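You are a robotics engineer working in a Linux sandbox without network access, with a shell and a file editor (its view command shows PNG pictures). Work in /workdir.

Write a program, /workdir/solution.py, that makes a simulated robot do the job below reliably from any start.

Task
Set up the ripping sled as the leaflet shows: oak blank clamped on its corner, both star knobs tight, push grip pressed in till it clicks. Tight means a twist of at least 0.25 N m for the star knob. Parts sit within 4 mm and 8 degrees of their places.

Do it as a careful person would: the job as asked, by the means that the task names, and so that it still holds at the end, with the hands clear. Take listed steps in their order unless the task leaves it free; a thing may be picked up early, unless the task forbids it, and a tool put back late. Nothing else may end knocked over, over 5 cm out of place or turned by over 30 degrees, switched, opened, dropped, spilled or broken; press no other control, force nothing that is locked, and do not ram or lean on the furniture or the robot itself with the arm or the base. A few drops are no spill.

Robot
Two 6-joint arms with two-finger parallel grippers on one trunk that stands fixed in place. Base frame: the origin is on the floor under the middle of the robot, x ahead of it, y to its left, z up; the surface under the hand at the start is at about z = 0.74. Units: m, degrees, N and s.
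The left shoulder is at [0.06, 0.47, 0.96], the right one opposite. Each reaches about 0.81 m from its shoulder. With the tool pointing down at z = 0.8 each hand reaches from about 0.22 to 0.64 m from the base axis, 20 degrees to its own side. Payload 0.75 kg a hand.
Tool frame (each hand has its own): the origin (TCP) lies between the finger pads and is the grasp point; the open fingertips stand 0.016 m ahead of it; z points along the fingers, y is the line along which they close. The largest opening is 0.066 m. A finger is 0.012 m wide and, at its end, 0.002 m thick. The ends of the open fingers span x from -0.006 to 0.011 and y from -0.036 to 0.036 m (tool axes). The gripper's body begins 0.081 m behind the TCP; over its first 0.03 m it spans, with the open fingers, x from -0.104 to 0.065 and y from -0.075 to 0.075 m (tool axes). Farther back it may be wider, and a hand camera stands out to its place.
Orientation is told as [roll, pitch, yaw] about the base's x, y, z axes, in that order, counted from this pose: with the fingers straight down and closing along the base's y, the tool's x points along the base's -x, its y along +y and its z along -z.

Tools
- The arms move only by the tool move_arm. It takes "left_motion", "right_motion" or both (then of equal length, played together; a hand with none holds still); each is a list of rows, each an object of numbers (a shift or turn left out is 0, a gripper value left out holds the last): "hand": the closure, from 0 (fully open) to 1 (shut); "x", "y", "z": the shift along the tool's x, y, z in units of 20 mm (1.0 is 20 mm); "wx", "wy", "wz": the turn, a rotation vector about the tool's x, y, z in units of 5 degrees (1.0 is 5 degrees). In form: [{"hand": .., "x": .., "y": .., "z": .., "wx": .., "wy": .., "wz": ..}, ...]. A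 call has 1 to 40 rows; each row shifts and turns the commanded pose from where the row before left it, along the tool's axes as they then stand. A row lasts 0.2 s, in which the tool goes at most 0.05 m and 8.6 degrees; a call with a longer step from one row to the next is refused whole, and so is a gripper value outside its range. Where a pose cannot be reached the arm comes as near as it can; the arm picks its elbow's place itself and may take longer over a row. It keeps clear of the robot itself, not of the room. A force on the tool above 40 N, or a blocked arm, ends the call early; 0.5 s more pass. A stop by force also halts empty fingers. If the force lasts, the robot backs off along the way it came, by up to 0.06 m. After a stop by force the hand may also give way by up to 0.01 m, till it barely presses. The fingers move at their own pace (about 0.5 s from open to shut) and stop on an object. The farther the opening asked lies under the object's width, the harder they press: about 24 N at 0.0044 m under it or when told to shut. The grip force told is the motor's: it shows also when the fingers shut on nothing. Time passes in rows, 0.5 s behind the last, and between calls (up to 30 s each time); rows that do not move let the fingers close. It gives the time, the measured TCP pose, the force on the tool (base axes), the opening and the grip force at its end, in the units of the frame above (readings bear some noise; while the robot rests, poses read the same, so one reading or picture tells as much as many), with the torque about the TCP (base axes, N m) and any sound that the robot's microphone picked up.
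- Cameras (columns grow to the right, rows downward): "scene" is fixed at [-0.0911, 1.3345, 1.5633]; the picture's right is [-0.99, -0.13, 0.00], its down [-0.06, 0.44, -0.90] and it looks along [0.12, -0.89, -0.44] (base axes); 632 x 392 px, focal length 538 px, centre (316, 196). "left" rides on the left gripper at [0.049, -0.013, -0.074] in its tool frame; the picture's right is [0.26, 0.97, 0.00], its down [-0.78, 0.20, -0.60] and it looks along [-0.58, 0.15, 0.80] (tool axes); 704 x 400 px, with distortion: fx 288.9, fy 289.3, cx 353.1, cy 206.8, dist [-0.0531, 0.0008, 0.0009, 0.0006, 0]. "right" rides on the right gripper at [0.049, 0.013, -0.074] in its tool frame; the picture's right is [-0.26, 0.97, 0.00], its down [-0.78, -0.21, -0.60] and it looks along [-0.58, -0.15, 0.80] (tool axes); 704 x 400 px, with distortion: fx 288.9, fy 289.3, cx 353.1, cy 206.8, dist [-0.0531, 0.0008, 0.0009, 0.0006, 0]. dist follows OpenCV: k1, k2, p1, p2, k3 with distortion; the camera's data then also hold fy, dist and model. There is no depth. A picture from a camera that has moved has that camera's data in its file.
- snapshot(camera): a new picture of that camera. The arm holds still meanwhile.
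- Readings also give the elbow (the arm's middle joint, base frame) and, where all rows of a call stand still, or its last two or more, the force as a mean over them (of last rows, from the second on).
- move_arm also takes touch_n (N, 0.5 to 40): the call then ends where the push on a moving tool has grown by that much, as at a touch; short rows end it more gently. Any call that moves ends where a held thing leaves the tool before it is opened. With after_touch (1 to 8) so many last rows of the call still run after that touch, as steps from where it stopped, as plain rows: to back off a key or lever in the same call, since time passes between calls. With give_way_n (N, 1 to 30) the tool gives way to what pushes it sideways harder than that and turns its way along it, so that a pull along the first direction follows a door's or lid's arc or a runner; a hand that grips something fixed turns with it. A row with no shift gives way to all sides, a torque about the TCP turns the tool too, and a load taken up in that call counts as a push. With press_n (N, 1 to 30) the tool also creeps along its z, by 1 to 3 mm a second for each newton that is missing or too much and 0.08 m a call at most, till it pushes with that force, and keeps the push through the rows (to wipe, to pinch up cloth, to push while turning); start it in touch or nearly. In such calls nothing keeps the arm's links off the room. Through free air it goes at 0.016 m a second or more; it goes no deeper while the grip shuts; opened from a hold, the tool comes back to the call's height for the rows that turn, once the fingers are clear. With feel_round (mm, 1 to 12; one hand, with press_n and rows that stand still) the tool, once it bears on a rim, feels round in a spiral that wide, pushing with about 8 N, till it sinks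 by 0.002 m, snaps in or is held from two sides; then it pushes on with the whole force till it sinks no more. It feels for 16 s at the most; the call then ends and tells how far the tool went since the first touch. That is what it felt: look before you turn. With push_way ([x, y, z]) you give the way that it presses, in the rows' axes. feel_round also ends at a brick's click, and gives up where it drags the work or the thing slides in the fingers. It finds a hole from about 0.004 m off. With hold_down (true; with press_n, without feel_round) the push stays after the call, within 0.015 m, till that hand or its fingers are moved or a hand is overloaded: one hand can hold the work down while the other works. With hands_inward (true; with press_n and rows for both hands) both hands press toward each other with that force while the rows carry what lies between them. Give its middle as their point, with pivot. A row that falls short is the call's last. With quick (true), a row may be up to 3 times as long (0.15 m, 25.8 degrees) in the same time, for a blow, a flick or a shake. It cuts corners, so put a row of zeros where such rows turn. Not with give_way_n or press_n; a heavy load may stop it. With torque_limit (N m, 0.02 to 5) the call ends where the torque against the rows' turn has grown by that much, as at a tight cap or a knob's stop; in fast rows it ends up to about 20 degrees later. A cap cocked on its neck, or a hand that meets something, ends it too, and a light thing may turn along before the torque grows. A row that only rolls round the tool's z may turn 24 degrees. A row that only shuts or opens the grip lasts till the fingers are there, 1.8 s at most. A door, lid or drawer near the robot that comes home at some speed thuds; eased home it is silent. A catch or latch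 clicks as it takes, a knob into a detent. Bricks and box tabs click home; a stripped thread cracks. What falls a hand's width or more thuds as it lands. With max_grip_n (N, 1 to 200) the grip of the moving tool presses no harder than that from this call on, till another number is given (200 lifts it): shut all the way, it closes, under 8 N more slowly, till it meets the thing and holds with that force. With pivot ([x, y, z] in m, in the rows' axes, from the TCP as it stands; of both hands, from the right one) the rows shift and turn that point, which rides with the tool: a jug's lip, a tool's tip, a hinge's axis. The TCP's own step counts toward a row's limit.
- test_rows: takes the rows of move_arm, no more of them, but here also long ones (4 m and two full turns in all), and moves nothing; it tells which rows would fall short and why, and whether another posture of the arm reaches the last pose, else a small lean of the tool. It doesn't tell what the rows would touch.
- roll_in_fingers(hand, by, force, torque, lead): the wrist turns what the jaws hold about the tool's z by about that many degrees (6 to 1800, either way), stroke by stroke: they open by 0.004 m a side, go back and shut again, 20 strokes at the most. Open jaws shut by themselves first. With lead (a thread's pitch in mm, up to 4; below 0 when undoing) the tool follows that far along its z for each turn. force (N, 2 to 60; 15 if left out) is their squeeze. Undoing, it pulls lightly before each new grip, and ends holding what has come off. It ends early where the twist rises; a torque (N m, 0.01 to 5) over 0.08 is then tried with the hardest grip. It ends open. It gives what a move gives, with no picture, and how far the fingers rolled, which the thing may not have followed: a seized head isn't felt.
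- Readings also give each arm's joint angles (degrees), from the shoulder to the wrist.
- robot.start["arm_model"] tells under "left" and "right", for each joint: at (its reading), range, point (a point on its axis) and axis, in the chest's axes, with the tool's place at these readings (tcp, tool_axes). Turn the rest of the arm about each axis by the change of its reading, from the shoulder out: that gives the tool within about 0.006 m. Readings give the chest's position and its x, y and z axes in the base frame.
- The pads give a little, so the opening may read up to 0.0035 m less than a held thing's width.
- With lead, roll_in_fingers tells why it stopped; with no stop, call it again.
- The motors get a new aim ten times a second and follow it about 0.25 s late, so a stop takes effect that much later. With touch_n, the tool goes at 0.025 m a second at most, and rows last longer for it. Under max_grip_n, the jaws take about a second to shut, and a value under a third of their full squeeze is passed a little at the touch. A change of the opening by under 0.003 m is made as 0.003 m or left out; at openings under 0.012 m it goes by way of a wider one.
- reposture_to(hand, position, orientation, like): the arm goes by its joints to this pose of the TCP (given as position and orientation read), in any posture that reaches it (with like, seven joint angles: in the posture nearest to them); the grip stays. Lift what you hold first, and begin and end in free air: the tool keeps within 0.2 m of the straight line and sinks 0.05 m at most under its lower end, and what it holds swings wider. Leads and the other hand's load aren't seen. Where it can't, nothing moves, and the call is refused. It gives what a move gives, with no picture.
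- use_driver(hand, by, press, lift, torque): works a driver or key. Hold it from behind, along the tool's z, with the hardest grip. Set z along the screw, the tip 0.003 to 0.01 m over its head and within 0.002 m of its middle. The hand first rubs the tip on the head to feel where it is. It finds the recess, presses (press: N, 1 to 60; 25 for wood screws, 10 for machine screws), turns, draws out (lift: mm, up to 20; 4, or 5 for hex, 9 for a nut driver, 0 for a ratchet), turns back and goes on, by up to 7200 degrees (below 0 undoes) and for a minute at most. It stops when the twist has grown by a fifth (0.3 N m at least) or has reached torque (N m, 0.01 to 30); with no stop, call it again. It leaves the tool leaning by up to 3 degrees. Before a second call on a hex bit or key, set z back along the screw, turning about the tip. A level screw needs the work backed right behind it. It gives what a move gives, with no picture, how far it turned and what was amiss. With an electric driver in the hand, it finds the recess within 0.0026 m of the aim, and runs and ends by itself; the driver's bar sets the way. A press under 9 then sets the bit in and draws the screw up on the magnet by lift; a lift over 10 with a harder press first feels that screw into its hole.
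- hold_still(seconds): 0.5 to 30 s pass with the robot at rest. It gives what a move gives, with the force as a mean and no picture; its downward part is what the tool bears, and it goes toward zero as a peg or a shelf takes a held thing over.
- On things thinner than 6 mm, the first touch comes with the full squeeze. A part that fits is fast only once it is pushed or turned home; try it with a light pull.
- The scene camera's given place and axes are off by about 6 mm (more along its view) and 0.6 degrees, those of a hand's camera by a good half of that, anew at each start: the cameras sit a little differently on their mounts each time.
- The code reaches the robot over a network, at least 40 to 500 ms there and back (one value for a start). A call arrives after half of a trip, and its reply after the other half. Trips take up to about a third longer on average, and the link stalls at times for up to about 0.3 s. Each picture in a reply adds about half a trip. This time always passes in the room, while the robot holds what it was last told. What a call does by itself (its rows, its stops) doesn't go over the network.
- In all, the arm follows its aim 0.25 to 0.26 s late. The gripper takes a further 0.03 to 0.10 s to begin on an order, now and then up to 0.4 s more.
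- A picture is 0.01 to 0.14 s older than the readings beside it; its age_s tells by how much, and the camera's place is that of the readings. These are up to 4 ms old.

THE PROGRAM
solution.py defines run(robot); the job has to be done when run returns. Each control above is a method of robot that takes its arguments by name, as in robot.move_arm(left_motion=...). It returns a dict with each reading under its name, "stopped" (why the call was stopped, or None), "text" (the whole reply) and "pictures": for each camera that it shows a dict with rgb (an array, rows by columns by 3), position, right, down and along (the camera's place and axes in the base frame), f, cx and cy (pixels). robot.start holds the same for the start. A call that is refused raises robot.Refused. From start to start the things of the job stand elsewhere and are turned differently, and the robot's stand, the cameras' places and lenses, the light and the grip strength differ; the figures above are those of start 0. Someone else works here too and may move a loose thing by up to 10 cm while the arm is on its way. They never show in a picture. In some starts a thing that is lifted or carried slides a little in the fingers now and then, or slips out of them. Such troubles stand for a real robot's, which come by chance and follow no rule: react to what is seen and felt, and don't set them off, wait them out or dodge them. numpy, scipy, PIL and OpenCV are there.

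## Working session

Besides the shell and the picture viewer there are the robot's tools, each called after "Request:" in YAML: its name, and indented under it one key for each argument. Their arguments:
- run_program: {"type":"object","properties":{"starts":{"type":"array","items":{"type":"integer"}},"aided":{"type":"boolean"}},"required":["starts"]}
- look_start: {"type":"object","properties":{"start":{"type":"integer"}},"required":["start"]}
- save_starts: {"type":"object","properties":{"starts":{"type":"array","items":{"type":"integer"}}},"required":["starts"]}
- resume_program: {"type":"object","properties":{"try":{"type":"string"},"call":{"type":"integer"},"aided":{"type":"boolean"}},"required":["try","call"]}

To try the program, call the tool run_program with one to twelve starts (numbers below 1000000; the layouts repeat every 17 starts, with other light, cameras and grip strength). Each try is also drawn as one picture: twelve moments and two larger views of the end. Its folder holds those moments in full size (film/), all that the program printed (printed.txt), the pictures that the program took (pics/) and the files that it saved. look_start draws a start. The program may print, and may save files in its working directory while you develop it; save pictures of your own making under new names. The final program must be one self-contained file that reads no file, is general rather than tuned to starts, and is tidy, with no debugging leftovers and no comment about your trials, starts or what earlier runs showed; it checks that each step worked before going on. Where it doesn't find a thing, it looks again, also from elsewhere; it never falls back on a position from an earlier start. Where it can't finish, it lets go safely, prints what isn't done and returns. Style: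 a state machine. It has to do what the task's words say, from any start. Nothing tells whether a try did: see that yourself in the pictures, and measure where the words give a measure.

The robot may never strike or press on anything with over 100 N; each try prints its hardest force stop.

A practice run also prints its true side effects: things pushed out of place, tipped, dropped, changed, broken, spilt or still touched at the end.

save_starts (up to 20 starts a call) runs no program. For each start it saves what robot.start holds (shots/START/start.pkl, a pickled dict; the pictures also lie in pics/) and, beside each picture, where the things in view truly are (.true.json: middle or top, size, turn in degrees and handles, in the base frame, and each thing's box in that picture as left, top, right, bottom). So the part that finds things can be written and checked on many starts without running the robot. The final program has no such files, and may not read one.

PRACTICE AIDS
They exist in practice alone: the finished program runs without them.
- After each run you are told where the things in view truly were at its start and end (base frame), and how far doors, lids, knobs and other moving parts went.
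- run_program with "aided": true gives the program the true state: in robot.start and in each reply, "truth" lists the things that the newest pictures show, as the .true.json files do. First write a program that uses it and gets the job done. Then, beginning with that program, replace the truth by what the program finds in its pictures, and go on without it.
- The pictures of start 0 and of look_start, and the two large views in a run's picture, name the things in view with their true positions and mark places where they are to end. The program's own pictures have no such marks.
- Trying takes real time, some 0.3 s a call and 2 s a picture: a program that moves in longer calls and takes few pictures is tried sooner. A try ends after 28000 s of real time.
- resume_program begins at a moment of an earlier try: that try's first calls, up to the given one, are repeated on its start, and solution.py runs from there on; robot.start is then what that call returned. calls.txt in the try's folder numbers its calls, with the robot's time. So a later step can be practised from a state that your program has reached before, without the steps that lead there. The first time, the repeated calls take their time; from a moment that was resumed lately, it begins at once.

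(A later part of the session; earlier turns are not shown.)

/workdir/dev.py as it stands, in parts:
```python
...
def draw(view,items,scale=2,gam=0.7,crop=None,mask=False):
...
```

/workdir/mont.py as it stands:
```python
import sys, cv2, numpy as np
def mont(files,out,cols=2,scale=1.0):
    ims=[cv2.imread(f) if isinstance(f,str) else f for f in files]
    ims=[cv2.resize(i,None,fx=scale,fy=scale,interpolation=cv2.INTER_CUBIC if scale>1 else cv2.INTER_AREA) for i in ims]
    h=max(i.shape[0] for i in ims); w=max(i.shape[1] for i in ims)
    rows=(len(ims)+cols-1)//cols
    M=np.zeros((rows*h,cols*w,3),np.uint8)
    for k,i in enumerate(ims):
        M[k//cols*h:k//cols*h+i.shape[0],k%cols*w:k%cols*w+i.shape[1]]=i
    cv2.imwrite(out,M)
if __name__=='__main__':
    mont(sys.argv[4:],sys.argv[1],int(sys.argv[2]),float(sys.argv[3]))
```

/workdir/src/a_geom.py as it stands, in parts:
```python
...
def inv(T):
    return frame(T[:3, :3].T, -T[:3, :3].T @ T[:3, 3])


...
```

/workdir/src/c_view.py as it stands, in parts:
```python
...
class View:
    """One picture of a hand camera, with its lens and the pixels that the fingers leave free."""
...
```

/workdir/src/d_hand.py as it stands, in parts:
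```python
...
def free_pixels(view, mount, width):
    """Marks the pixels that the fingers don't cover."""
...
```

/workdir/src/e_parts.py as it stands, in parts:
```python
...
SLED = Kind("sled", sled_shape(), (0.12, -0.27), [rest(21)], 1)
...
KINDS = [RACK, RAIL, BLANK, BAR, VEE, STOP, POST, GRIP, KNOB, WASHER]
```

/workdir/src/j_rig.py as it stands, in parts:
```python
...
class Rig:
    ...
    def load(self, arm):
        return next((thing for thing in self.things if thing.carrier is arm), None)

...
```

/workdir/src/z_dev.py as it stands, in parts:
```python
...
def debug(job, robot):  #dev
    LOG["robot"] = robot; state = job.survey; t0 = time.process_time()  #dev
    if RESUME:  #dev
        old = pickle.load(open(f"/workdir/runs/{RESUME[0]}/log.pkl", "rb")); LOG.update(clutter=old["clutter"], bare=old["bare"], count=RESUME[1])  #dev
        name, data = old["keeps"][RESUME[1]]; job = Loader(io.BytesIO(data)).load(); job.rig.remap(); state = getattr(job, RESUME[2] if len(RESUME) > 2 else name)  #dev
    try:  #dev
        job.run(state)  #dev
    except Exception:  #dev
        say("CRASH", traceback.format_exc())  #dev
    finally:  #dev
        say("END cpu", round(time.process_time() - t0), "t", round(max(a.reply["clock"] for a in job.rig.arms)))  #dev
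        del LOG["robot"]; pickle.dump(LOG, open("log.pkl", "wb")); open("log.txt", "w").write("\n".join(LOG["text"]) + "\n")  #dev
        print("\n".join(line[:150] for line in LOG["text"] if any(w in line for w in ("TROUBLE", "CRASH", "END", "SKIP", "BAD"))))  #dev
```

```bash
cd /workdir; tail -22 runs/014_start2/log.txt | cut -c1-200; grep -v "   sled" runs/014_start7/log.txt | cut -c1-210 | sed -n 1,135p
```

```text
[60]    sled 0.88 355 [-2.6  1.4  0.1  0.   0.1  0.1]
[60]    sled 0.83 97 [-1.7  1.3 -0.1  0.2  0.1  0. ]
[60] CRASH Traceback (most recent call last):
  File "solution.py", line 1924, in debug
    job.run(state)  #dev
    ~~~~~~~^^^^^^^
  File "solution.py", line 1782, in run
    state = state()
  File "solution.py", line 1792, in survey
    sights = rig.calibrate()
  File "solution.py", line 1593, in calibrate
    match = self.lock(sight) if all(sight.q is not q for _, q, _, _ in sightings) else None
            ~~~~~~~~~^^^^^^^
  File "solution.py", line 1506, in lock
    match = max(match, roam(sight, self.sled.pose, cov + spread(5, 5, 0, 0, 0, 3), others), key=lambda m: m.merit)
                       ~~~~^^^^^^^^^^^^^^^^^^^^^^^^^^^^^^^^^^^^^^^^^^^^^^^^^^^^^^^^^^^^^^^
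  File "solution.py", line 1122, in roam
    return max((fit([(sight.view, sight.camera, others)], SLED.shape, pose, cov, (8, 5, 3, 2, 1.2, 0.8, 0.8), pose @ motion)
                for motion in peaks(scores, motions, 4, 8 * MM)), key=lambda match: match.merit)
ValueError: max() iterable argument is empty

[60] END cpu 8 t 113
[0] SURVEY None t 0
[15] mount left 0.86
[44] mount right 0.80
[60] errors [array([ 0.5,  0.1,  0.2, -1.7, -0.3,  1.1]), array([ 1.3,  0. , -0.1, -3.7, -0.7, -4.7])] sled [493.6 -25.4 760.2]
[60] stock [('sled', 0), ('rack', 0.77), ('rail', 0.62), ('lank', 0.72), (' bar', 0.85), (' bar', 0.82), ('lock', 0.81), ('lock', 0.77), ('stop', 0.78), ('stop', 0.74), ('post', 0.78), ('post', 0.75), ('grip', 
[60] CHOOSE None t 103
[60] PLAN vee block [565.  169.2 754.3] left tilt 6 > 6 pad [ 0.  0. 15.] cost 0.68 to [461.6  44.6 752.2]
[60] FETCH vee block t 103
[63]    locate vee block 0.83 248 [-0.3  0.  -0.4  0.   0.1 -0.2]
[66]    locate vee block 0.79 496 [-0.   0.1  0.3  0.1  0.1  0. ]
[69]    settled [-0.6  0.3 -1. ] opening 60.00
[70]    grip 35.20 of 36.00 tool moved [-1.4 -2.4 -1.   0.7 -0.5 -0.3]
[71] INSERT vee block t 150
[73]    behold vee block 0.73 196 [-1.  -0.2 -0.1 -0.4 -0.2  0.1] [0.68, 0.63, 0.68, 0.62]
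[75]    behold vee block 0.72 196 [-0.1  0.1  0.2 -0.1 -0.2  0.2] [0.66, 0.66, 0.62, 0.49]
[82]    lined up [ 1.  -1.1  2.1]
[83]    lowered [ 1.3 -1.3  6.8] [-6.1  7.8  5.6]
[84]    pressed [ 0.6 -0.3 -0.2] [ 0.1 -1.8  2.1] stopped in row 3 (left hand): it sank and bears again, or is held from two sides; the commanded pose is now the measured one
[89]    SEATED? vee block 0.77 221 [ 0.   0.4  0.   0.3 -0.4 -0.1]
[89] OK vee block
[89] CHOOSE vee block t 176
[89] PLAN vee block [366.8 268.4 754.5] left tilt 48 > 48 pad [ 0.  0. 17.] cost 5.15 to [461.9 -95.3 752.2]
[89] FETCH vee block t 176
[91]    locate vee block 0.81 256 [ 0.   1.  -0.4  0.1  0.1  0.1]
[94]    locate vee block 0.74 512 [-0.1 -0.3  0.4  0.1  0.1  0.1]
[96]    settled [-0.5  0.7  1.2] opening 66.10
[97]    grip 46.90 of 48.00 tool moved [ 0.9  1.6  1.8  0.  -0.2 -0.1]
[98] INSERT vee block t 191
[100]    behold vee block 0.77 204 [ 0.1 -0.  -0.1 -0.2 -0.2  0.2] [0.72, 0.72, 0.52, 0.72]
[102]    behold vee block 0.73 204 [ 0.  -0.  -0.1 -0.   0.1  0. ] [0.68, 0.68, 0.51, 0.51]
[103]    lined up [-0.2 -0.4  0.8]
[104]    lowered [ 0.6 -1.7  7.2] [-8.9 10.5  8.3]
[105]    pressed [ 0.4 -2.2  0.2] [0.3 1.5 3.3] stopped in row 3 (left hand): it sank and bears again, or is held from two sides; the commanded pose is now the measured one
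[110]    SEATED? vee block 0.80 233 [-0.6  0.9 -0.3  0.5  0.  -1. ]
[110] OK vee block
[110] CHOOSE vee block t 210
[110] PLAN end stop [490.  150.5 765.5] left tilt 0 > 0 pad [ 0.  0. 26.] cost 0.00 to [462.4 103.  746.2]
[110] FETCH end stop t 210
[112]    locate end stop 0.70 183 [-0.5  0.  -0.8  0.2 -0.  -0.5]
[115]    locate end stop 0.67 366 [ 0.  -0.  -0.1  0.1 -0.1  0.5]
[119]    settled [ 0.6 -0.2 -0.6] opening 40.00
[120]    grip 14.90 of 16.00 tool moved [ 0.4 -0.4 -0.4 -0.4  0.6 -0. ]
[121] INSERT end stop t 227
[123]    behold end stop 0.67 127 [-0.1 -0.   0.5  0.8  0.6  1. ] [0.6, 0.6, 0.41, 0.51]
[125]    behold end stop 0.63 126 [-0.2  0.3  0.7  0.3  0.7  0.2] [0.56, 0.56, 0.44, 0.48]
[127]    lined up [ 0.4 -0.   1.4]
[128]    lowered [ 0.1 -1.  11.5] [-6.9  5.6  6.8]
[129]    pressed [-0.  -0.5 -1.3] [-1.5  0.9  4.3] stopped in row 3 (left hand): it sank and bears again, or is held from two sides; the commanded pose is now the measured one
[134]    SEATED? end stop 0.75 149 [-0.6 -0.4 -1.6 -0.   0.1 -0.2]
[134] OK end stop
[134] CHOOSE end stop t 249
[134] PLAN end stop [428.1 177.2 765.2] right tilt 54 > 54 pad [ 0.  0. 35.] cost 4.86 to [ 462.8 -155.1  746.2]
[134] FETCH end stop t 249
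[137]    locate end stop 0.82 183 [-3.   1.5 -1.2  0.2  0.  -0.1]
[140]    locate end stop 0.66 330 [ 3.  -1.5  1.4  0.2  0.4 -0.6]
[148]    settled [-1.6  1.7  1.3] opening 28.00
[149]    grip 15.00 of 16.00 tool moved [ 1.6 -3.6  0.2  0.3 -0.3 -0.3]
[150] INSERT end stop t 280
[152]    behold end stop 0.72 117 [-0.8 -0.3  1.3  0.6  1.3  0.6] [0.64, 0.64, 0.58, 0.6]
[154]    behold end stop 0.71 115 [ 0.2  0.   0.1 -0.1 -0.5  0.1] [0.63, 0.52, 0.55, 0.56]
[161]    lined up [0.3 1.6 1.2]
[162]    lowered [ 0.4 -0.   5.8] [-1.4 -2.7  2.2]
[163]    further [ 1.8 -0.1  0.1] [-4.  -2.8  7.7]
[164]    pressed [1.9 0.1 0.2] [-3.7 -1.1  6.4] None
[169]    SEATED? end stop 0.85 141 [ 0.3 -0.6  0.4 -0.4  0.8 -0.6]
[169] OK end stop
[169] CHOOSE end stop t 304
[169] PLAN push grip [ 663.  -333.1  754.3] right tilt 26 > 60 pad [ 0.  0. 61.] cost 4.09 to [532.7 -26.1 747.4]
[169] FETCH push grip t 304
[171]    locate push grip 0.77 167 [-0.3  0.5 -1.2 -0.1  0.2 -0. ]
[174]    locate push grip 0.65 298 [ 0.2 -0.1 -0.3 -0.1  0.4 -0. ]
[175]    settled [-0.8 -0.2  0.3] opening 50.80
[176]    grip 33.00 of 34.80 tool moved [ 0.2 -0.7  0.9  0.3 -0.2 -0. ]
[177] INSERT push grip t 318
[179]    behold push grip 0.80 67 [ 1.3  0.1 -1.3  0.1  0.2  0.1] [0.65, 0.65, 0.68, 0.45]
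[181]    behold push grip 0.84 67 [ 0.1  0.1 -0.4  0.1  0.1  0.1] [0.69, 0.69, 0.65, 0.51]
[188]    lined up [ 0.4 -0.5  0.1]
[189]    lowered [ 0.  -0.6  3.8] [-2.5 -2.5  2.5]
[190]    further [ 0.9 -0.2  1.1] [-2.7 -0.4  5.6]
[191]    pressed [1.1 0.  1. ] [-3.4 -1.1  7.2] None
[192]    click? 14 [ 3.9  1.5  1.4  0.2 -1.4 -0.1] [-7.  -5.7 12.2] -0.2189, 1.0282]
right joints allow a turn about the tool's z of: [240.0, -100.0]
chest position: [-0.0002, -0.0001, 0.96]
chest axes: [[1.0, 0.0, 0.0003], [0.0, 1.0, 0.0001], [-0.0003, -0.0001, 1.0]] ['stopped', 'text', 'clock', 'chest position', 'chest axes', 'truth', 'pictures']
[193]    click? 22 [ 4.4  3.7  0.4  0.6 -1.9 -0.2] [-12.9 -11.9  18.8] -0.2171, 1.0229]
right joints allow a turn about the tool's z of: [240.0, -100.0]
chest position: [-0.0004, -0.0002, 0.96]
chest axes: [[1.0, 0.0, 0.0006], [0.0, 1.0, 0.0002], [-0.0006, -0.0002, 1.0]] ['stopped', 'text', 'clock', 'chest position', 'chest axes', 'truth', 'pictures']
[194]    click? 30 [ 5.6  8.6 -0.7  1.5 -2.5 -0.4] [-12.8 -11.5  23.3] 0.2163, 1.017]
right joints allow a turn about the tool's z of: [240.0, -100.0]
chest position: [-0.0006, -0.0002, 0.9602]
chest axes: [[1.0, 0.0, 0.0007], [0.0, 1.0, 0.0002], [-0.0007, -0.0002, 1.0]] ['stopped', 'text', 'clock', 'chest position', 'chest axes', 'truth', 'pictures']
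[199]    SEATED? push grip 0.87 143 [ 0.6  0.5  0.7 -0.2  0.3  0. ]
[199] OK push grip
[199] CHOOSE push grip t 347
[199] PLAN heel post [ 681.4 -137.3  777.4] right tilt 36 > 36 pad [ 0.  0. 28.] cost 1.68 to [540.4 -95.1 747.1]
[199] FETCH heel post t 347
[201]    locate heel post 0.76 234 [-0.  -1.  -0.5 -0.1 -0.2  0.2]
[204]    locate heel post 0.72 472 [-0.1  0.2  0.5 -0.2  0.  -0. ]
[211]    settled [ 0.1 -0.3  0.9] opening 46.00
[212]    grip 20.50 of 22.00 tool moved [-2.2  0.1 -1.6  0.   0.3  0. ]
[213] INSERT heel post t 370
[215]    behold heel post 0.71 195 [-2.7 -0.  -2.3  0.1 -0.3 -0.1] [0.66, 0.66, 0.66, 0.66]
[217]    behold heel post 0.67 195 [ 0.1  0.  -0.  -0.1  0.3  0.1] [0.62, 0.62, 0.53, 0.62]
[220]    lined up [-0.  -0.1  1.1]
[221]    lowered [1.1 0.5 8.3] [0.4 0.3 1.1]
[222]    further [1.7 0.4 0.5] [-3.5 -3.6  6.1]
[223]    pressed [2.  0.3 0.5] [-5.5 -5.3  6.9] None
[228]    SEATED? heel post 0.75 178 [ 0.8 -1.8 -0.4 -0.3  0.2 -0. ]
[228] OK heel post
[228] CHOOSE heel post t 390
[228] PLAN heel post [625.4 -25.9 777.2] right tilt 48 > 48 pad [ 0.  0. 40.] cost 4.38 to [540.4  44.9 747.2]
[228] FETCH heel post t 390
[230]    locate heel post 0.78 216 [ 0.4 -0.2 -1.1  0.2 -0.1  0.1]
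[233]    locate heel post 0.72 431 [-0.5  0.6  0.7  0.  -0.1  0.1]
[238]    settled [ 0.   0.4 -0.2] opening 46.00
[239]    grip 20.50 of 22.00 tool moved [ 0.6  1.1 -0.3  0.3  0.3  0. ]
[240] INSERT heel post t 409
[243]    behold heel post 0.74 138 [ 0.1  0.1  0.3  0.4 -0.   0.4] [0.66, 0.66, 0.54, 0.67]
[245]    behold heel post 0.75 139 [ 0.  -0.  -0.1  0.  -0.   0. ] [0.68, 0.68, 0.68, 0.68]
[245]    lined up [ 0.3  0.3 -0.5]
[246]    lowered [ 1.2  1.7 12. ] [-0.6 -3.6  2.9]
[247]    pressed [ 2.6  2.4 -0.3] [-0.1  0.7  2.1] stopped in row 3 (right hand): it sank and bears again, or is held from two sides; the commanded pose is now the measured one
[252]    SEATED? heel post 0.80 185 [ 1.6 -0.6 -0.9  0.   0.1 -0. ]
[252] OK heel post
[252] CHOOSE heel post t 435
[252] PLAN blank [334.1  59.  753.5] left tilt 0 > 45 pad [0. 0. 0.] cost 1.26 to [464.7 -25.4 789.2]
[252] FETCH blank t 435
[255]    locate blank 0.81 232 [ 0.1 -1.5 -1.9  0.1 -0.2 -0.2]
[258]    locate blank 0.76 381 [ 0.2 -6.2 -1.   0.3 -0.2  0.2]
[260]    settled [-0.2  0.   0.9] opening 54.00
[261]    grip 29.40 of 30.00 tool moved [-0.7  0.6  0.8 -0.2  0.2 -0.3]
[262] INSERT blank t 456
[264]    behold blank 0.90 191 [ 1.5  1.1  0.5  0.2 -1.1  0.1] [0.84, 0.57, 0.76, 0.68]
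[266]    behold blank 0.87 124 [ 0.2  0.   0.1 -0.1 -0.   0. ] [0.78, 0.78, 0.79, 0.67]
```

View /workdir/runs/014_start7/film.png

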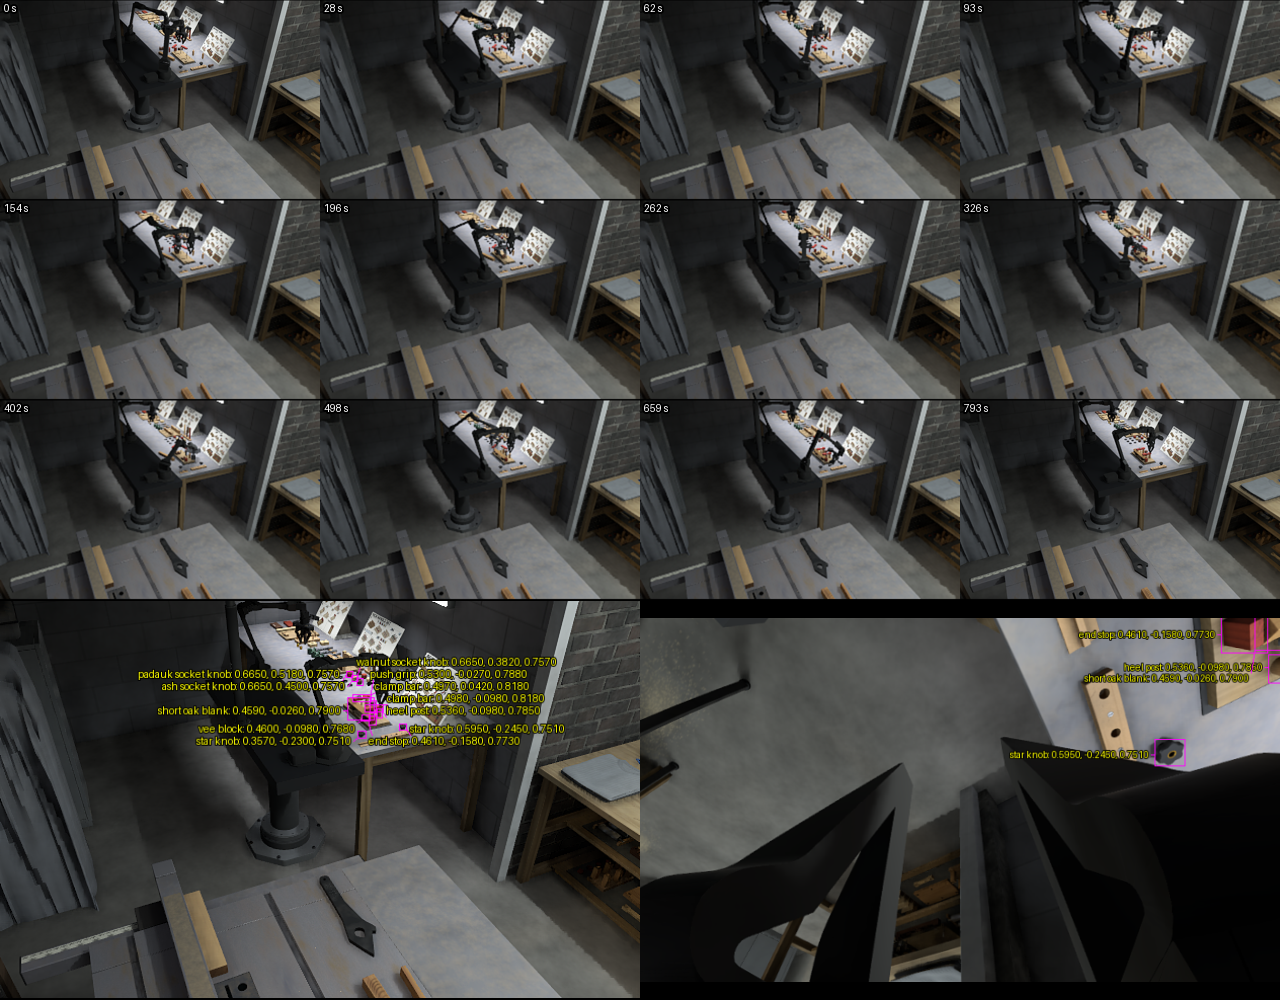

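```bash
cd /workdir && cat > show.py <<'E'
"""show.py RUN n1,n2,tag,... [cols] [scale] [crop]"""
from dev import *
from e_parts import *
K={k.name:k for k in KINDS+[SLED]}
log=pickle.load(open('runs/'+sys.argv[1]+'/log.pkl','rb'))
tags=sys.argv[2].split(','); ims=[]; first=min(c['n'] for c in log['calls']+log['pics'])-1
import glob
for d in log['pics']:
    if d['tag'] in tags or str(d['n']) in tags:
        f=glob.glob(f"runs/{sys.argv[1]}/pics/{d['n']+1:03d}_{d['side']}.png") or glob.glob(f"runs/{sys.argv[1]}/pics/{d['n']+1-first:03d}_{d['side']}.png")
        v=View(dict(d['meta'],rgb=cv2.imread(f[0])[...,::-1])); v.free=free_pixels(v,d['seat'],d['w'])
        im=draw(v,[(K[k].shape,inv(d['cam'])@P) for k,P in d['items']] if 'raw' not in tags else [],float(sys.argv[4]) if len(sys.argv)>4 else 1,.65,eval(sys.argv[5]) if len(sys.argv)>5 else (100,0,604,300))
        cv2.putText(im,f"{d['n']} {d['tag']}",(5,18),0,.6,(0,0,255),2); ims.append(im)
mont(ims,'v/a.png',int(sys.argv[3]) if len(sys.argv)>3 else 3)
E
grep -v "   sled" runs/014_start7/log.txt | cut -c1-170 | sed -n '136,$p' | grep -v "^.... *\(CHOOSE\|FETCH\|INSERT\)" | sed 's/stopped in row.*//' ; cat > t5.py <<'E'
import pickle
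log=pickle.load(open('runs/014_start7/log.pkl','rb'))
for c in log['calls']:
    if c['n'] in (192,): print(c['reply']['text'])
for c in log['calls']:
    for l in c['reply']['text'].split('\n'):
        if any(w in l.lower() for w in('click','sound','heard','thud')): print(c['n'],l[:200])
E
./py t5.py | cut -c1-300
```

```text
[273]    lined up [ 1.1 -0.1  0.9]
[274]    lowered [-1.5  0.5 20.1] [0.1 0.3 1.8]
[275]    further [ 1.  -3.8  9.6] [-3.7  3.4 12.4]
[276]    pressed [ 4.8 -2.6 -2.3] [-1.8  1.3  1.4] 
[281]    SEATED? blank 0.83 198 [ 2.1 -2.2 -6.4  0.  -2.5  0.2]
[281] BAD blank
[281] CHOOSE blank t 485
[281] PLAN clamp bar [540.2 276.8 747.9] left tilt 18 > 18 pad [0.  0.  8.5] cost 1.34 to [507.1  45.5 810.2]
[281] FETCH clamp bar t 485
[283]    locate clamp bar 0.86 252 [ 1.   0.2 -1.9  0.3 -0.1 -0.2]
[286]    locate clamp bar 0.81 491 [ 0.7  0.2 -0.4  0.4 -0.3 -0. ]
[294]    settled [ 2.  -0.   0.2] opening 48.00
[295]    grip 23.40 of 24.00 tool moved [ 0.6 -1.4 -0.1  0.3 -0.1  0.1]
[296] INSERT clamp bar t 506
[298]    behold clamp bar 0.79 184 [ 2.2  0.2 -2.4 -0.3  0.6 -0.1] [0.73, 0.72, 0.7, 0.48]
[300]    behold clamp bar 0.84 183 [ 0.3 -0.1 -0.4 -0.6  0.2  0.1] [0.78, 0.78, 0.73, 0.78]
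[307]    lined up [-0.9  0.1 -2.8]
[308]    lowered [ 1.7 -1.3 26.1] [ 4.1 -2.4  4.5]
[309]    pressed [ 1.1  0.2 -0. ] [-1.4  2.7  2.6] 
[314]    SEATED? clamp bar 0.90 184 [ 0.3 -0.2 -0.1  0.4  0.5 -0.6]
[314] OK clamp bar
[314] CHOOSE clamp bar t 536
[314] PLAN clamp bar [634.1 201.3 747.3] left tilt 18 ~ 18 pad [17.   0.   8.5] cost 8.38 to [ 360.  -106.   739.2]
[314] FETCH clamp bar t 536
[316]    locate clamp bar 0.80 235 [-0.   0.2  0.2 -0.   0.   0.2]
[319]    locate clamp bar 0.73 457 [-0.1  0.4 -0.3  0.1  0.1 -0. ]
[322]    settled [-0.2  0.8  0.3] opening 32.00
[323]    grip 23.20 of 24.00 tool moved [ 1.3 -0.8  1.   0.1  0.3  0.2]
[324] SET_DOWN clamp bar t 552
[326]    behold clamp bar 0.84 168 [ 0.8  0.   0.1 -0.5  0.7 -0.5] [0.77, 0.77, 0.74, 0.78]
[328]    set down [-0.7 -1.   0.  -0.1  0.3  0.1] [-3.5  6.4  5.6]
[329]    pressed [-0.8 -1.1  0.  -0.1  0.3  0.1] [-1.7  2.2  4.4]
[332] CHOOSE clamp bar t 565
[332] PLAN clamp bar [ 361.1 -110.8  747.1] right tilt 6 > 6 pad [0.  0.  8.5] cost 0.95 to [507.2 -94.7 810.2]
[332] FETCH clamp bar t 565
[335]    locate clamp bar 0.84 183 [ 0.2 -0.  -0.4  0.   0.  -0.2]
[338]    locate clamp bar 0.70 432 [ 0.6 -0.4 -0.7 -0.7 -0.2 -0. ]
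[345]    settled [ 0.9 -0.1  0.2] opening 36.00
[346]    grip 23.50 of 24.00 tool moved [ 0.5  2.   0.3 -0.3  0.5  0.4]
[347] INSERT clamp bar t 589
[349]    behold clamp bar 0.66 192 [ 0.3  0.1 -0.7  1.1  0.7 -0.1] [0.62, 0.62, 0.39, 0.52]
[351]    behold clamp bar 0.68 193 [ 0.3  0.  -0.2  0.  -0.1 -0. ] [0.63, 0.63, 0.4, 0.4]
[356]    lined up [0.4 0.1 0. ]
[357]    lowered [-0.4 -0.7 15.7] [-3.7 -1.5 -0.4]
[358]    further [-0.1 -0.7 -0.7] [1.5 1.4 9.3]
[359]    pressed [-0.2 -0.8 -0.6] [1.3 2.  6.6] None
[364]    SEATED? clamp bar 0.76 175 [-0.3 -0.3 -1.5 -0.2  0.2  0.2]
[364] OK clamp bar
[364] CHOOSE clamp bar t 612
[364] PLAN washer [ 323.8 -310.6  753.1] right tilt 5 > 6 pad [ 0. -0.  3.] cost 0.13 to [506.6 -94.9 826.2]
[364] FETCH washer t 612
[366]    locate washer 0.96 104 [ 0.2  0.1  0.9  1.4 -0.2  0. ]
[369]    locate washer 0.93 208 [ 0.3  0.1 -0.9  0.8 -1.1 -0. ]
[375]    settled [-0.1 -0.1  0.6] opening 48.00
[376]    grip 22.10 of 24.00 tool moved [ 0.1  0.5  0.5 -0.4 -0.3 -0. ]
[377] INSERT washer t 630
[379]    behold washer 0.73 76 [-0.3 -0.1  0.6 -1.2  0.6  0.1] [0.61, 0.61, 0.55, 0.59]
[381]    behold washer 0.71 77 [-0.1 -0.1  0.1 -0.6 -0.4  0.1] [0.59, 0.59, 0.54, 0.58]
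[388]    lined up [1.6 0.  1.3]
[389]    lowered [ 0.8 -0.3  3.2] [-1.6 -1.   0.9]
[390]    further [1.6 0.4 1.4] [-0.5  1.2 10.9]
[391]    pressed [ 1.  -0.5  1.7] [-3.  -3.   3.9] None
[396]    SEATED? washer 0.97 94 [-0.2  0.4  0.1 -0.1 -0.2 -0. ]
[396] OK washer
[396] CHOOSE washer t 653
[396] PLAN washer [ 376.1 -308.8  753.3] right tilt 33 > 36 pad [ 0. -0.  3.] cost 2.73 to [506.4  45.  826.2]
[396] FETCH washer t 653
[398]    locate washer 0.79 104 [-0.3  0.1  0.  -1.8 -6.4 -0.1]
[398] CHOOSE washer t 659
[398] PLAN washer [ 376.4 -309.2  753.3] right tilt 33 > 36 pad [0. 0. 3.] cost 2.98 to [506.4  45.  826.2]
[398] FETCH washer t 659
[400]    locate washer 0.85 104 [ 0.1  0.2  0.4  1.7  3.4 -0. ]
[403]    locate washer 0.82 208 [-0.5  0.2 -0.7  0.1  0.4 -0. ]
[405]    settled [0.1 0.6 0.9] opening 48.00
[406]    grip 22.90 of 24.00 tool moved [-0.2 -1.   1.   0.3 -0.   0. ]
[407] INSERT washer t 676
[409]    behold washer 0.74 72 [-0.7  0.1 -0.5  1.  -0.3 -0.7] [0.62, 0.45, 0.59, 0.6]
[411]    behold washer 0.78 72 [ 0.1 -0.  -0.4  0.3 -0.4 -0.2] [0.65, 0.65, 0.63, 0.5]
[418]    lined up [-0.2 -0.7  1.1]
[419]    lowered [0.5 0.1 5.3] [4.  6.  2.2]
[420]    further [1.5 1.4 4.7] [-3.1 -1.6 12.2]
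[421]    pressed [-0.2 -0.1  5.4] [3.6 8.  5.7] None
[422] INSERT washer t 713
[424]    behold washer 0.71 72 [ 0.1  0.  -0.1 -0.2  0.2  0.2] [0.58, 0.53, 0.44, 0.48]
[426]    behold washer 0.73 72 [-0.1  0.1  0.2  0.  -0.1 -0. ] [0.6, 0.6, 0.57, 0.58]
[433]    lined up [-1.5  3.7  2.5]
[434]    lowered [ 3.8 -3.2  8.9] [2.1 4.3 5.8]
[435]    pressed [ 6.5 -3.9  4.9] [-0.3 -0.4  9. ] None
[436] INSERT washer t 745
[438]    behold washer 0.85 83 [-6.3 -0.  11.9  0.  27.2 -0. ] [0.45, 0.72, 0.56, 0.71]
[440]    behold washer 0.80 83 [ 0.1  0.   0.   0.1  0.1 -0.2] [0.68, 0.72, 0.71, 0.68]
[447]    lined up [0.9 0.1 2.2]
[448]    lowered [-0.9  1.5  5.7] [-2.1 -1.7  6.3]
[449]    further [0.1 3.3 5.3] [-6.4 -7.   9.7]
[450]    pressed [-2.   2.9  5.5] [-0.9 -1.2 11.9] None
[455]    SEATED? washer 0.31 85 [ 0.5  0.1 -1.7 -0.2 -0.8  0. ]
[455] TROUBLE the washer isn't where it was
[455] RECOVER washer t 785
[458] CHOOSE washer t 789
[458] FINISH washer t 789
[459] END cpu 68 t 793
clock: 338.6
left_position: [0.324, 0.4508, 1.0338]
left_orientation: [-1.5, 0.2, 17.1]
left_wrist_force: [-0.5, -0.5, 0.3]
left_mean force: [0.15, -0.14, -0.01]
left_ft_torque: [-0.02, 0.02, 0.05]
left_width: 0.0278
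left_grip_force: 0.0
left_joint angles: [3.0, -17.8, 0.0, 113.6, 1.5, 83.9, 19.9]
left_elbow: [0.0249, 0.472, 1.2639]
right_position: [0.5292, -0.0379, 0.8034]
right_orientation: [-8.1, 57.3, 152.4]
right_wrist_force: [-7.0, -5.7, 12.2]
right_mean force: [-6.38, -5.61, 10.51]
right_ft_torque: [-0.29, 0.08, 0.0]
right_width: 0.033
right_grip_force: 29.4
right_joint angles: [57.5, 66.0, 0.0, 47.1, -63.5, 66.1, -71.7]
right_elbow: [0.2199, -0.2189, 1.0282]
right joints allow a turn about the tool's z of: [240.0, -100.0]
chest position: [-0.0002, -0.0001, 0.96]
chest axes: [[1.0, 0.0, 0.0003], [0.0, 1.0, 0.0001], [-0.0003, -0.0001, 1.0]]
```

```bash
cd /workdir && grep -v "   sled" runs/014_start16/log.txt | grep "^\[" | cut -c1-150 | grep -v "^..... *\(CHOOSE\|FETCH\|INSERT\)" | sed 's/stopped in row.*//' | awk '/PLAN end stop/{p=1} p' | grep -v "behold\|settled\|locate.*\(stop\|post\|bar\)" | head -75; cat > t5.py <<'E'
import pickle,collections
for n in (7,16):
  log=pickle.load(open(f'runs/014_start{n}/log.pkl','rb'))
  C=collections.Counter()
  for c in log['calls']:
    for l in c['reply']['text'].split('\n'):
        if not l.startswith(('left','right','clock','chest')): C[l[:110]]+=1; last=c['n']
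    for k in c['reply']:
        if not k.startswith(('left','right','clock','chest')): C['key '+k]+=1
  print(C)
E
./py t5.py | cut -c1-1500
```

```text
[132] PLAN end stop [573.5 261.9 766.1] left tilt 0 > 0 pad [ 0.  0. 26.] cost 0.00 to [460.7 154.6 746.6]
[143]    grip 15.00 of 16.00 tool moved [-0.1  0.7 -0.9  0.4  0.4  0.2]
[150]    lined up [-0.1 -0.3  0.9]
[151]    lowered [-0.3 -0.1  7. ] [-2.6  2.4  1.2]
[152]    further [ 0.  -0.2 -0.8] [0.2 0.2 6.3]
[153]    pressed [-0.  -0.3 -0.9] [0.2 0.6 8. ] None
[158]    SEATED? end stop 0.70 160 [ 1.1  0.1  1.8 -0.4 -0.4  2.1]
[158] OK end stop
[158] PLAN end stop [493.3 225.3 766.1] left tilt 48 > 48 pad [ 0.   0.  25.7] cost 4.24 to [ 461.7 -102.8  746.5]
[166]    grip 29.00 of 30.00 tool moved [ 0.8  1.5 -0.7 -0.3 -0.5  0.2]
[178]    lined up [2.3 1.5 1.5]
[179]    lowered [-3.4 -2.4 14.8] [-8.8  5.9  6.7]
[180]    pressed [-2.4 -1.5 13.7] [-3.6  3.4  8.9] None
[192]    lined up [ 1.1 -0.1  1.2]
[193]    lowered [-1.  -2.4 14.8] [-8.2  7.6 10.1]
[194]    pressed [-6.   1.1 14.3] [-4.3  3.9  9.4] None
[206]    lined up [ 1.6 -0.2  2. ]
[207]    lowered [-1.5  0.5 14.6] [-2.2  1.2 10.3]
[208]    pressed [ 0.5 -0.6 14.1] [-2.6  2.2  8.9] None
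[213]    SEATED? end stop 0.85 183 [ 4.4 -2.5 14.1  1.4  0.3  1.6]
[213] BAD end stop
[213] PLAN push grip [ 598.2 -294.7  754.7] right tilt 39 > 54 pad [ 0.  0. 29.] cost 6.47 to [544.6  20.4 747.8]
[216]    locate push grip 0.64 148 [ 0.6  0.1  0.9 -0.2 -0.4 -0.1]
[219]    locate push grip 0.59 247 [-0.1 -0.3 -0.3  0.1  0.3  0. ]
[225]    grip 18.60 of 18.80 tool moved [ 0.2  2.6  1.1 -0.6  0.4  0.2]
[236]    lined up [ 0.5 -0.   0.9]
[237]    lowered [ 0.2 -0.5 11.1] [-1.2 -0.5  2.3]
[238]    pressed [-1.7 -1.   0.3] [-0.9 -0.7 -0.4] 
[239]    click? 14 [ 0.2  1.6  0.2 -1.1 -3.  -1.9] [-10.   -9.9  12. ]  -0.2358, 1.057]
[240]    click? 22 [ 2.7  1.9 -0.  -1.5 -3.3 -1.6] [-14.  -17.1  28.4]  -0.2352, 1.054]
[241]    click? 30 [ 4.2  3.2  1.  -1.7 -3.5 -1.2] [-16.2 -18.1  30.7] 0.2352, 1.054]
[246]    SEATED? push grip 0.86 113 [ 0.5 -0.2 -0.7  0.3  0.8 -0. ]
[246] OK push grip
[246] PLAN heel post [656.7 -99.3 777.8] right tilt 36 > 36 pad [ 0.  0. 28.] cost 1.63 to [553.2 -44.  747.6]
[253]    grip 20.40 of 22.00 tool moved [ 3.1  0.1  1.3  0.2  0.2 -0. ]
[265]    lined up [0.9 2.8 2.3]
[266]    lowered [ 0.8 -0.5  7.7] [-2.  -3.2  0.6]
[267]    further [1.7 0.2 0.2] [-3.4 -4.4  3.6]
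[268]    pressed [2.1 0.6 0.1] [-8.1 -7.2  7.2] None
[273]    SEATED? heel post 0.76 169 [ 0.4 -2.3 -0.3 -0.4  0.2  0. ]
[273] OK heel post
[273] PLAN heel post [ 438.6 -180.5  777.5] left tilt 54 > 54 pad [ 0.  0. 52.] cost 5.63 to [544.3  95.7 747.6]
[288]    grip 20.70 of 22.00 tool moved [ 4.9  1.   1.4 -0.2 -0.3  0.2]
[295]    lined up [-0.1  0.2  0.6]
[296]    lowered [-0.3 -0.8  7.4] [0.4 0.  1.6]
[297]    further [ 0.  -1.1  0.5] [-5.1  3.1  6. ]
[298]    pressed [ 0.4 -1.5  0.5] [-6.1  3.5  6.9] None
[303]    SEATED? heel post 0.88 213 [-0.9 -0.3  0.6 -0.1  1.1 -0.3]
[303] OK heel post
[303] PLAN blank [329.2  39.2 754.3] right tilt 0 > 45 pad [0. 0. 0.] cost 1.27 to [473.8  20.6 789.6]
[306]    locate blank 0.14 227 [ 3.9  0.1  0.   0.  -0.  -2.7]
[306] TROUBLE the blank isn't where it was
[306] RECOVER blank t 540
[309] PLAN clamp bar [406.4 460.6 748. ] left tilt 6 > 6 pad [0.  0.  8.5] cost 0.83 to [511.4  93.  810.6]
[319]    grip 23.50 of 24.00 tool moved [-0.8  0.9  0.9  0.5 -0.   0.6]
[332]    lined up [ 1.5 -1.5  2.4]
[333]    lowered [-1.   1.1 18.6] [ 0.3 -0.3 -0.1]
[334]    further [ 0.6  0.3 -0.4] [-0.5  0.5  6.6]
[335]    pressed [ 0.4  0.4 -0.6] [-2.4  1.   5.6] None
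[340]    SEATED? clamp bar 0.66 164 [-1.9  0.3 -1.3  0.4  3.8 -0.4]
[340] OK clamp bar
[340] PLAN clamp bar [484.7 317.2 747.9] left tilt 0 ~ 0 pad [0.  0.  8.5] cost 8.41 to [300.  -46.  739.6]
[351]    grip 23.50 of 24.00 tool moved [-0.4  0.1  0.   0.6  0.   0.2]
[352] SET_DOWN clamp bar t 610
[356]    set down [ 0.3  2.3 -1.   0.2 -0.1 -0. ] [-2.2  1.7 13.6]
[357]    pressed [ 0.3  2.3 -1.   0.1 -0.  -0. ] [ 2.2 -6.7  5.4]
[360] PLAN clamp bar [297.7 -49.7 747.5] right tilt 18 > 18 pad [0.  0.  8.5] cost 2.16 to [519.3 -46.6 810.6]
[370]    grip 23.50 of 24.00 tool moved [-1.   0.2  0.4  0.1  0.1 -0.3]
[378]    lined up [ 0.4 -0.1  0.4]
[379]    lowered [-0.2 -0.3 18. ] [0.9 1.1 1. ]
[380]    further [ 1.2  0.4 -1.7] [0.1 1.3 8.2]
[381]    pressed [ 0.1 -0.3 -2.4] [-3.1 -1.8  3.9] None
[386]    SEATED? clamp bar 0.77 245 [-0.2 -0.5 -1.9  0.5 -4.6 -0.1]
[386] OK clamp bar
[386] PLAN washer [ 385.7 -257.8  753.6] right tilt 15 > 18 pad [0. 0. 3.] cost 1.14 to [519.5 -45.8 826.6]
Counter({'key stopped': 363, 'key text': 363, 'key truth': 363, 'key pictures': 363, 'stopped in row 3 (left hand): it sank and bears again, or is held from two sides; the commanded pose is now th': 5, 'key the left tool went since the first touch': 5, 'key stopped in row 3 (left hand)': 5, 'key the right tool went since the first touch': 4, 'the left tool went since the first touch: [-0.0006, 0.0004, -0.007]': 1, 'the left tool went since the first touch: [0.0, 0.0007, -0.0071]': 1, 'the left tool went since the first touch: [-0.0001, 0.0005, -0.0127]': 1, 'the right tool went since the first touch: [-0.0009, -0.0013, -0.013]': 1, 'stopped in row 3 (right hand): it sank and bears again, or is held from two sides; the commanded pose is now t': 1, 'key stopped in row 3 (right hand)': 1, 'the left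 tool went since the first touch: [0.004, 0.0017, -0.0114]': 1, 'the left tool went since the first touch: [-0.0012, 0.0025, -0.0263]': 1, 'the right tool went since the first touch: [-0.0017, -0.0016, 0.0003]': 1, 'the right tool went since the first touch: [0.0027, -0.0011, -0.0041]': 1, 'the right tool went since the first touch: [-0.0021, -0.0009, -0.0003]': 1})
Counter({'key stopped': 351, 'key text': 351, 'key truth': 351, 'key pictures': 351, 'key the left tool went since the first touch': 3, 'stopped in row 3 (right hand): it sank and bears again, or is held from two sides; the commanded pose is now t': 3, 'key the right tool went since the first touch': 3, 'key stopped in row 3 (right hand)': 3, 'the left tool went since the first touch: [0.0005, 0.0019, -0.0012]': 1, 'the left tool went since the first touch: [-0.0052, 0.0042, -0.0006]': 1, 'the left tool went since the first touch: [0.0022, -0.0016, -0.0004]': 1, 'the right tool went since the first touch: [-0.0035, -0.001, -0.0014]': 1, 'heard: snap': 1, 'key heard': 1, 'the right tool went since the first touch: [-0.0003, -0.0005, -0.0086]': 1, 'the right tool went since the first touch: [-0.0011, 0.0001, -0.0067]': 1})
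```

```bash
cd /workdir && cat > jl.py <<'E'
import pickle,sys,numpy as np
np.set_printoptions(precision=2,suppress=True,linewidth=220,floatmode='fixed',sign=' ')
log=pickle.load(open(f'runs/{sys.argv[1]}/log.pkl','rb')); a,b=int(sys.argv[2]),int(sys.argv[3]); last={}
for c in log['calls']:
    h=c['side']
    if a<=c['n']<=b and h in last:
        p=last[h]; D=np.degrees
        print(c['n'],h[0],c['tag'][:6].ljust(6),'daim',D(c['aim']-p['aim']).clip(-9.99,9.99),'dq',D(c['q']-p['q']).clip(-9.99,9.99),'slack',D(c['aim']-c['q']+c['sag']),np.round(c['reply'][h+'_wrist_force']).astype(int),c['reply'].get('heard',''))
    last[h]=c
print(np.degrees(last[h]['q']))
E
./py jl.py 014_start16 169 194; ./py jl.py 014_start7 378 391
```

```text
170 l follow daim [-0.02  3.19 -1.96  0.82 -0.67 -1.44] dq [ 0.46  3.87 -2.09  1.02 -0.83 -1.54] slack [-0.53  0.80 -0.13 -0.04  0.31  0.36] [-1 -1  3] 
172 l settle daim [-0.24 -0.10 -0.65 -2.00  0.78  1.59] dq [-0.03  0.12 -0.68 -1.35  1.08  1.18] slack [-0.74  0.58 -0.10 -0.69  0.01  0.77] [-3  0  2] 
173 l settle daim [-0.03 -0.07 -0.53 -1.83  0.10  1.28] dq [ 0.12  0.07 -0.62 -1.72  0.48  1.87] slack [-0.88  0.43 -0.02 -0.81 -0.36  0.17] [-5  1  3] 
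174 l settle daim [ 0.15 -0.05 -0.45 -1.24 -0.10  0.59] dq [ 0.20  0.05 -0.48 -1.47  0.02  0.91] slack [-0.93  0.34  0.01 -0.58 -0.48 -0.15] [-4  2  4] 
175 l settle daim [ 0.15 -0.04 -0.36 -0.88  0.05  0.62] dq [ 0.19  0.03 -0.43 -1.43 -0.00  1.05] slack [-0.97  0.27  0.09 -0.03 -0.42 -0.58] [-7  3  2] 
176 l settle daim [ 0.15 -0.03 -0.28 -0.46  0.20  0.47] dq [ 0.03 -0.05  0.10 -0.06 -0.17 -0.03] slack [-0.85  0.30 -0.29 -0.43 -0.05 -0.08] [-2  0  2] 
177 l settle daim [ 0.02 -0.03 -0.28 -0.43  0.27  0.48] dq [ 0.01  0.08 -0.22 -0.24  0.13  0.25] slack [-0.84  0.19 -0.35 -0.62  0.09  0.15] [-3  0  2] 
178 l settle daim [ 0.01 -0.03 -0.28 -0.39  0.30  0.46] dq [ 0.00  0.00  0.00  0.00  0.00  0.00] slack [-0.83  0.16 -0.63 -1.00  0.39  0.61] [ 1 -3  1] 
179 l follow daim [ 0.02  2.86 -3.68 -1.30  2.44  2.39] dq [ 0.03  1.27 -2.93 -1.60  2.34  2.29] slack [-0.84  1.75 -1.38 -0.70  0.48  0.71] [-9  6  7] 
180 l press  daim [ 0.00  0.00  0.00  0.00  0.00  0.00] dq [ 0.02 -1.74  4.36  2.57 -3.71 -2.76] slack [-0.86  3.50 -5.74 -3.28  4.20  3.47] [-4  3  9] 
181 l follow daim [ 0.87 -6.50  6.44  1.69 -2.60 -1.38] dq [-0.02 -1.36  0.31 -2.49  1.76  2.37] slack [ 0.03 -1.65  0.39  0.91 -0.17 -0.29] [ 5 -5 -3] 
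182 l move   daim [-0.59  3.49 -5.89 -2.93  4.63  3.48] dq [-0.48  1.94 -5.46 -2.48  4.88  3.08] slack [-0.07 -0.11 -0.05  0.46 -0.42  0.11] [-4  5  2] 
184 l follow daim [ 0.35  2.94 -2.33  0.70 -1.33 -1.83] dq [ 0.25  2.91 -3.15 -0.03 -0.60 -0.58] slack [ 0.03 -0.07  0.77  1.19 -1.15 -1.14] [-4  4  2] 
186 l settle daim [-0.02  0.02 -0.02 -0.27 -1.11 -0.06] dq [ 0.13  0.01  0.24 -0.06 -1.71 -0.30] slack [-0.12 -0.05  0.51  0.98 -0.54 -0.90] [-2  0  3] 
187 l settle daim [-0.11 -0.02 -0.15 -0.01  0.17 -0.05] dq [-0.00  0.01  0.03  0.15 -0.08 -0.12] slack [-0.23 -0.07  0.33  0.82 -0.29 -0.84] [-6  4  4] 
188 l settle daim [-0.13 -0.02 -0.16  0.07  0.24 -0.06] dq [ 0.00  0.00  0.00  0.00  0.00  0.00] slack [-0.36 -0.09  0.17  0.89 -0.05 -0.90] [ 0 -2  3] 
189 l settle daim [-0.13 -0.02 -0.16  0.00  0.24  0.00] dq [ 0.00 -0.06  0.12  0.04 -0.05 -0.06] slack [-0.48 -0.05 -0.12  0.86  0.24 -0.84] [-3  2  3] 
190 l settle daim [-0.12 -0.02 -0.16  0.05  0.19 -0.08] dq [-0.02  0.02 -0.10 -0.10  0.22  0.10] slack [-0.58 -0.09 -0.17  1.00  0.22 -1.01] [-2  0  2] 
191 l settle daim [-0.10 -0.01 -0.13 -0.05  0.04  0.06] dq [-0.06  0.15 -0.39 -0.09  0.48 -0.00] slack [-0.62 -0.25  0.10  1.04 -0.22 -0.95] [-5  3  1] 
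192 l settle daim [-0.07 -0.01 -0.08 -0.07 -0.16  0.16] dq [-0.00  0.07 -0.09  0.11 -0.03 -0.07] slack [-0.69 -0.33  0.11  0.86 -0.35 -0.72] [-3  2  2] 
193 l follow daim [ 0.03  2.43 -1.66  0.12  0.72  0.02] dq [-0.10  1.33 -2.41  0.28  1.25  0.11] slack [-0.56  0.77  0.87  0.70 -0.89 -0.81] [-8  8 10] 
194 l press  daim [ 0.00  0.00  0.00  0.00  0.00  0.00] dq [ 0.01 -3.44  7.66  3.80 -3.95 -5.02] slack [-0.57  4.21 -6.79 -3.10  3.05  4.21] [-4  4  9] 
[  2.92 -17.37 113.07   3.31  84.24  20.32]
378 r move   daim [ 9.99  9.99 -9.99 -3.72  9.99  9.99] dq [ 9.85  9.99 -9.99 -3.19  9.99  9.99] slack [ 0.24  0.57 -0.59 -0.11 -0.21  0.29] [-5 -3 -1] 
380 r follow daim [ 0.71  0.94  2.05 -1.56 -2.61  1.00] dq [ 0.63  0.83  1.90 -1.50 -3.10  0.92] slack [ 0.32  0.68 -0.44 -0.17  0.29  0.36] [ 1  0  1] 
382 r settle daim [ 0.10 -0.03 -0.36  0.12 -0.04  0.14] dq [ 0.27  0.21 -0.42 -0.07  0.57  0.28] slack [ 0.16  0.43 -0.38  0.02 -0.33  0.22] [-5 -4  0] 
383 r settle daim [-0.02 -0.03 -0.34 -0.20 -0.23  0.05] dq [-0.02  0.15 -0.54  0.05 -0.25 -0.05] slack [ 0.15  0.26 -0.19 -0.23 -0.29  0.32] [-5 -4  0] 
384 r settle daim [-0.02 -0.02 -0.16 -0.20  0.35  0.05] dq [ 0.03  0.02 -0.01 -0.07  0.07  0.04] slack [ 0.09  0.22 -0.33 -0.36 -0.02  0.32] [-1 -1  0] 
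385 r settle daim [-0.03 -0.02 -0.17 -0.18  0.30  0.03] dq [-0.01  0.04 -0.22 -0.26  0.61 -0.06] slack [ 0.07  0.16 -0.29 -0.28 -0.33  0.42] [-4 -3 -1] 
386 r settle daim [-0.02 -0.00 -0.08  0.08 -0.18  0.08] dq [ 0.01 -0.09 -0.05 -0.15 -0.76  0.52] slack [ 0.04  0.26 -0.32 -0.05  0.25 -0.03] [ 3  2  1] 
387 r settle daim [-0.02  0.01  0.10  0.19  0.46 -0.39] dq [-0.02  0.07 -0.08  0.04  0.42 -0.22] slack [ 0.03  0.20 -0.14  0.10  0.28 -0.19] [-2 -1  0] 
388 r settle daim [-0.02  0.01  0.05  0.19  0.15 -0.20] dq [ 0.01 -0.00  0.31  0.40  0.17 -0.35] slack [ 0.00  0.21 -0.40 -0.11  0.26 -0.05] [ 0  1 -1] 
389 r follow daim [-0.14  1.49 -0.37 -0.16 -0.90  0.27] dq [-0.13  0.94 -0.24 -0.15 -0.70  0.02] slack [-0.01  0.76 -0.54 -0.11  0.06  0.20] [-2 -1  1] 
390 r follow daim [ 0.00  0.40  1.35 -0.03 -1.07  0.09] dq [ 0.00 -0.23  0.82 -0.02 -1.15 -0.08] slack [-0.01  1.40 -0.01 -0.12  0.15  0.37] [  0   1  11] 
391 r press  daim [ 0.00  0.00  0.00  0.00  0.00  0.00] dq [-0.01  0.09 -0.24 -0.06  0.51  0.11] slack [-0.00  1.31  0.23 -0.06 -0.37  0.26] [-3 -3  4] 
[  2.40 -17.25 112.70   3.86  84.46  25.68]
```

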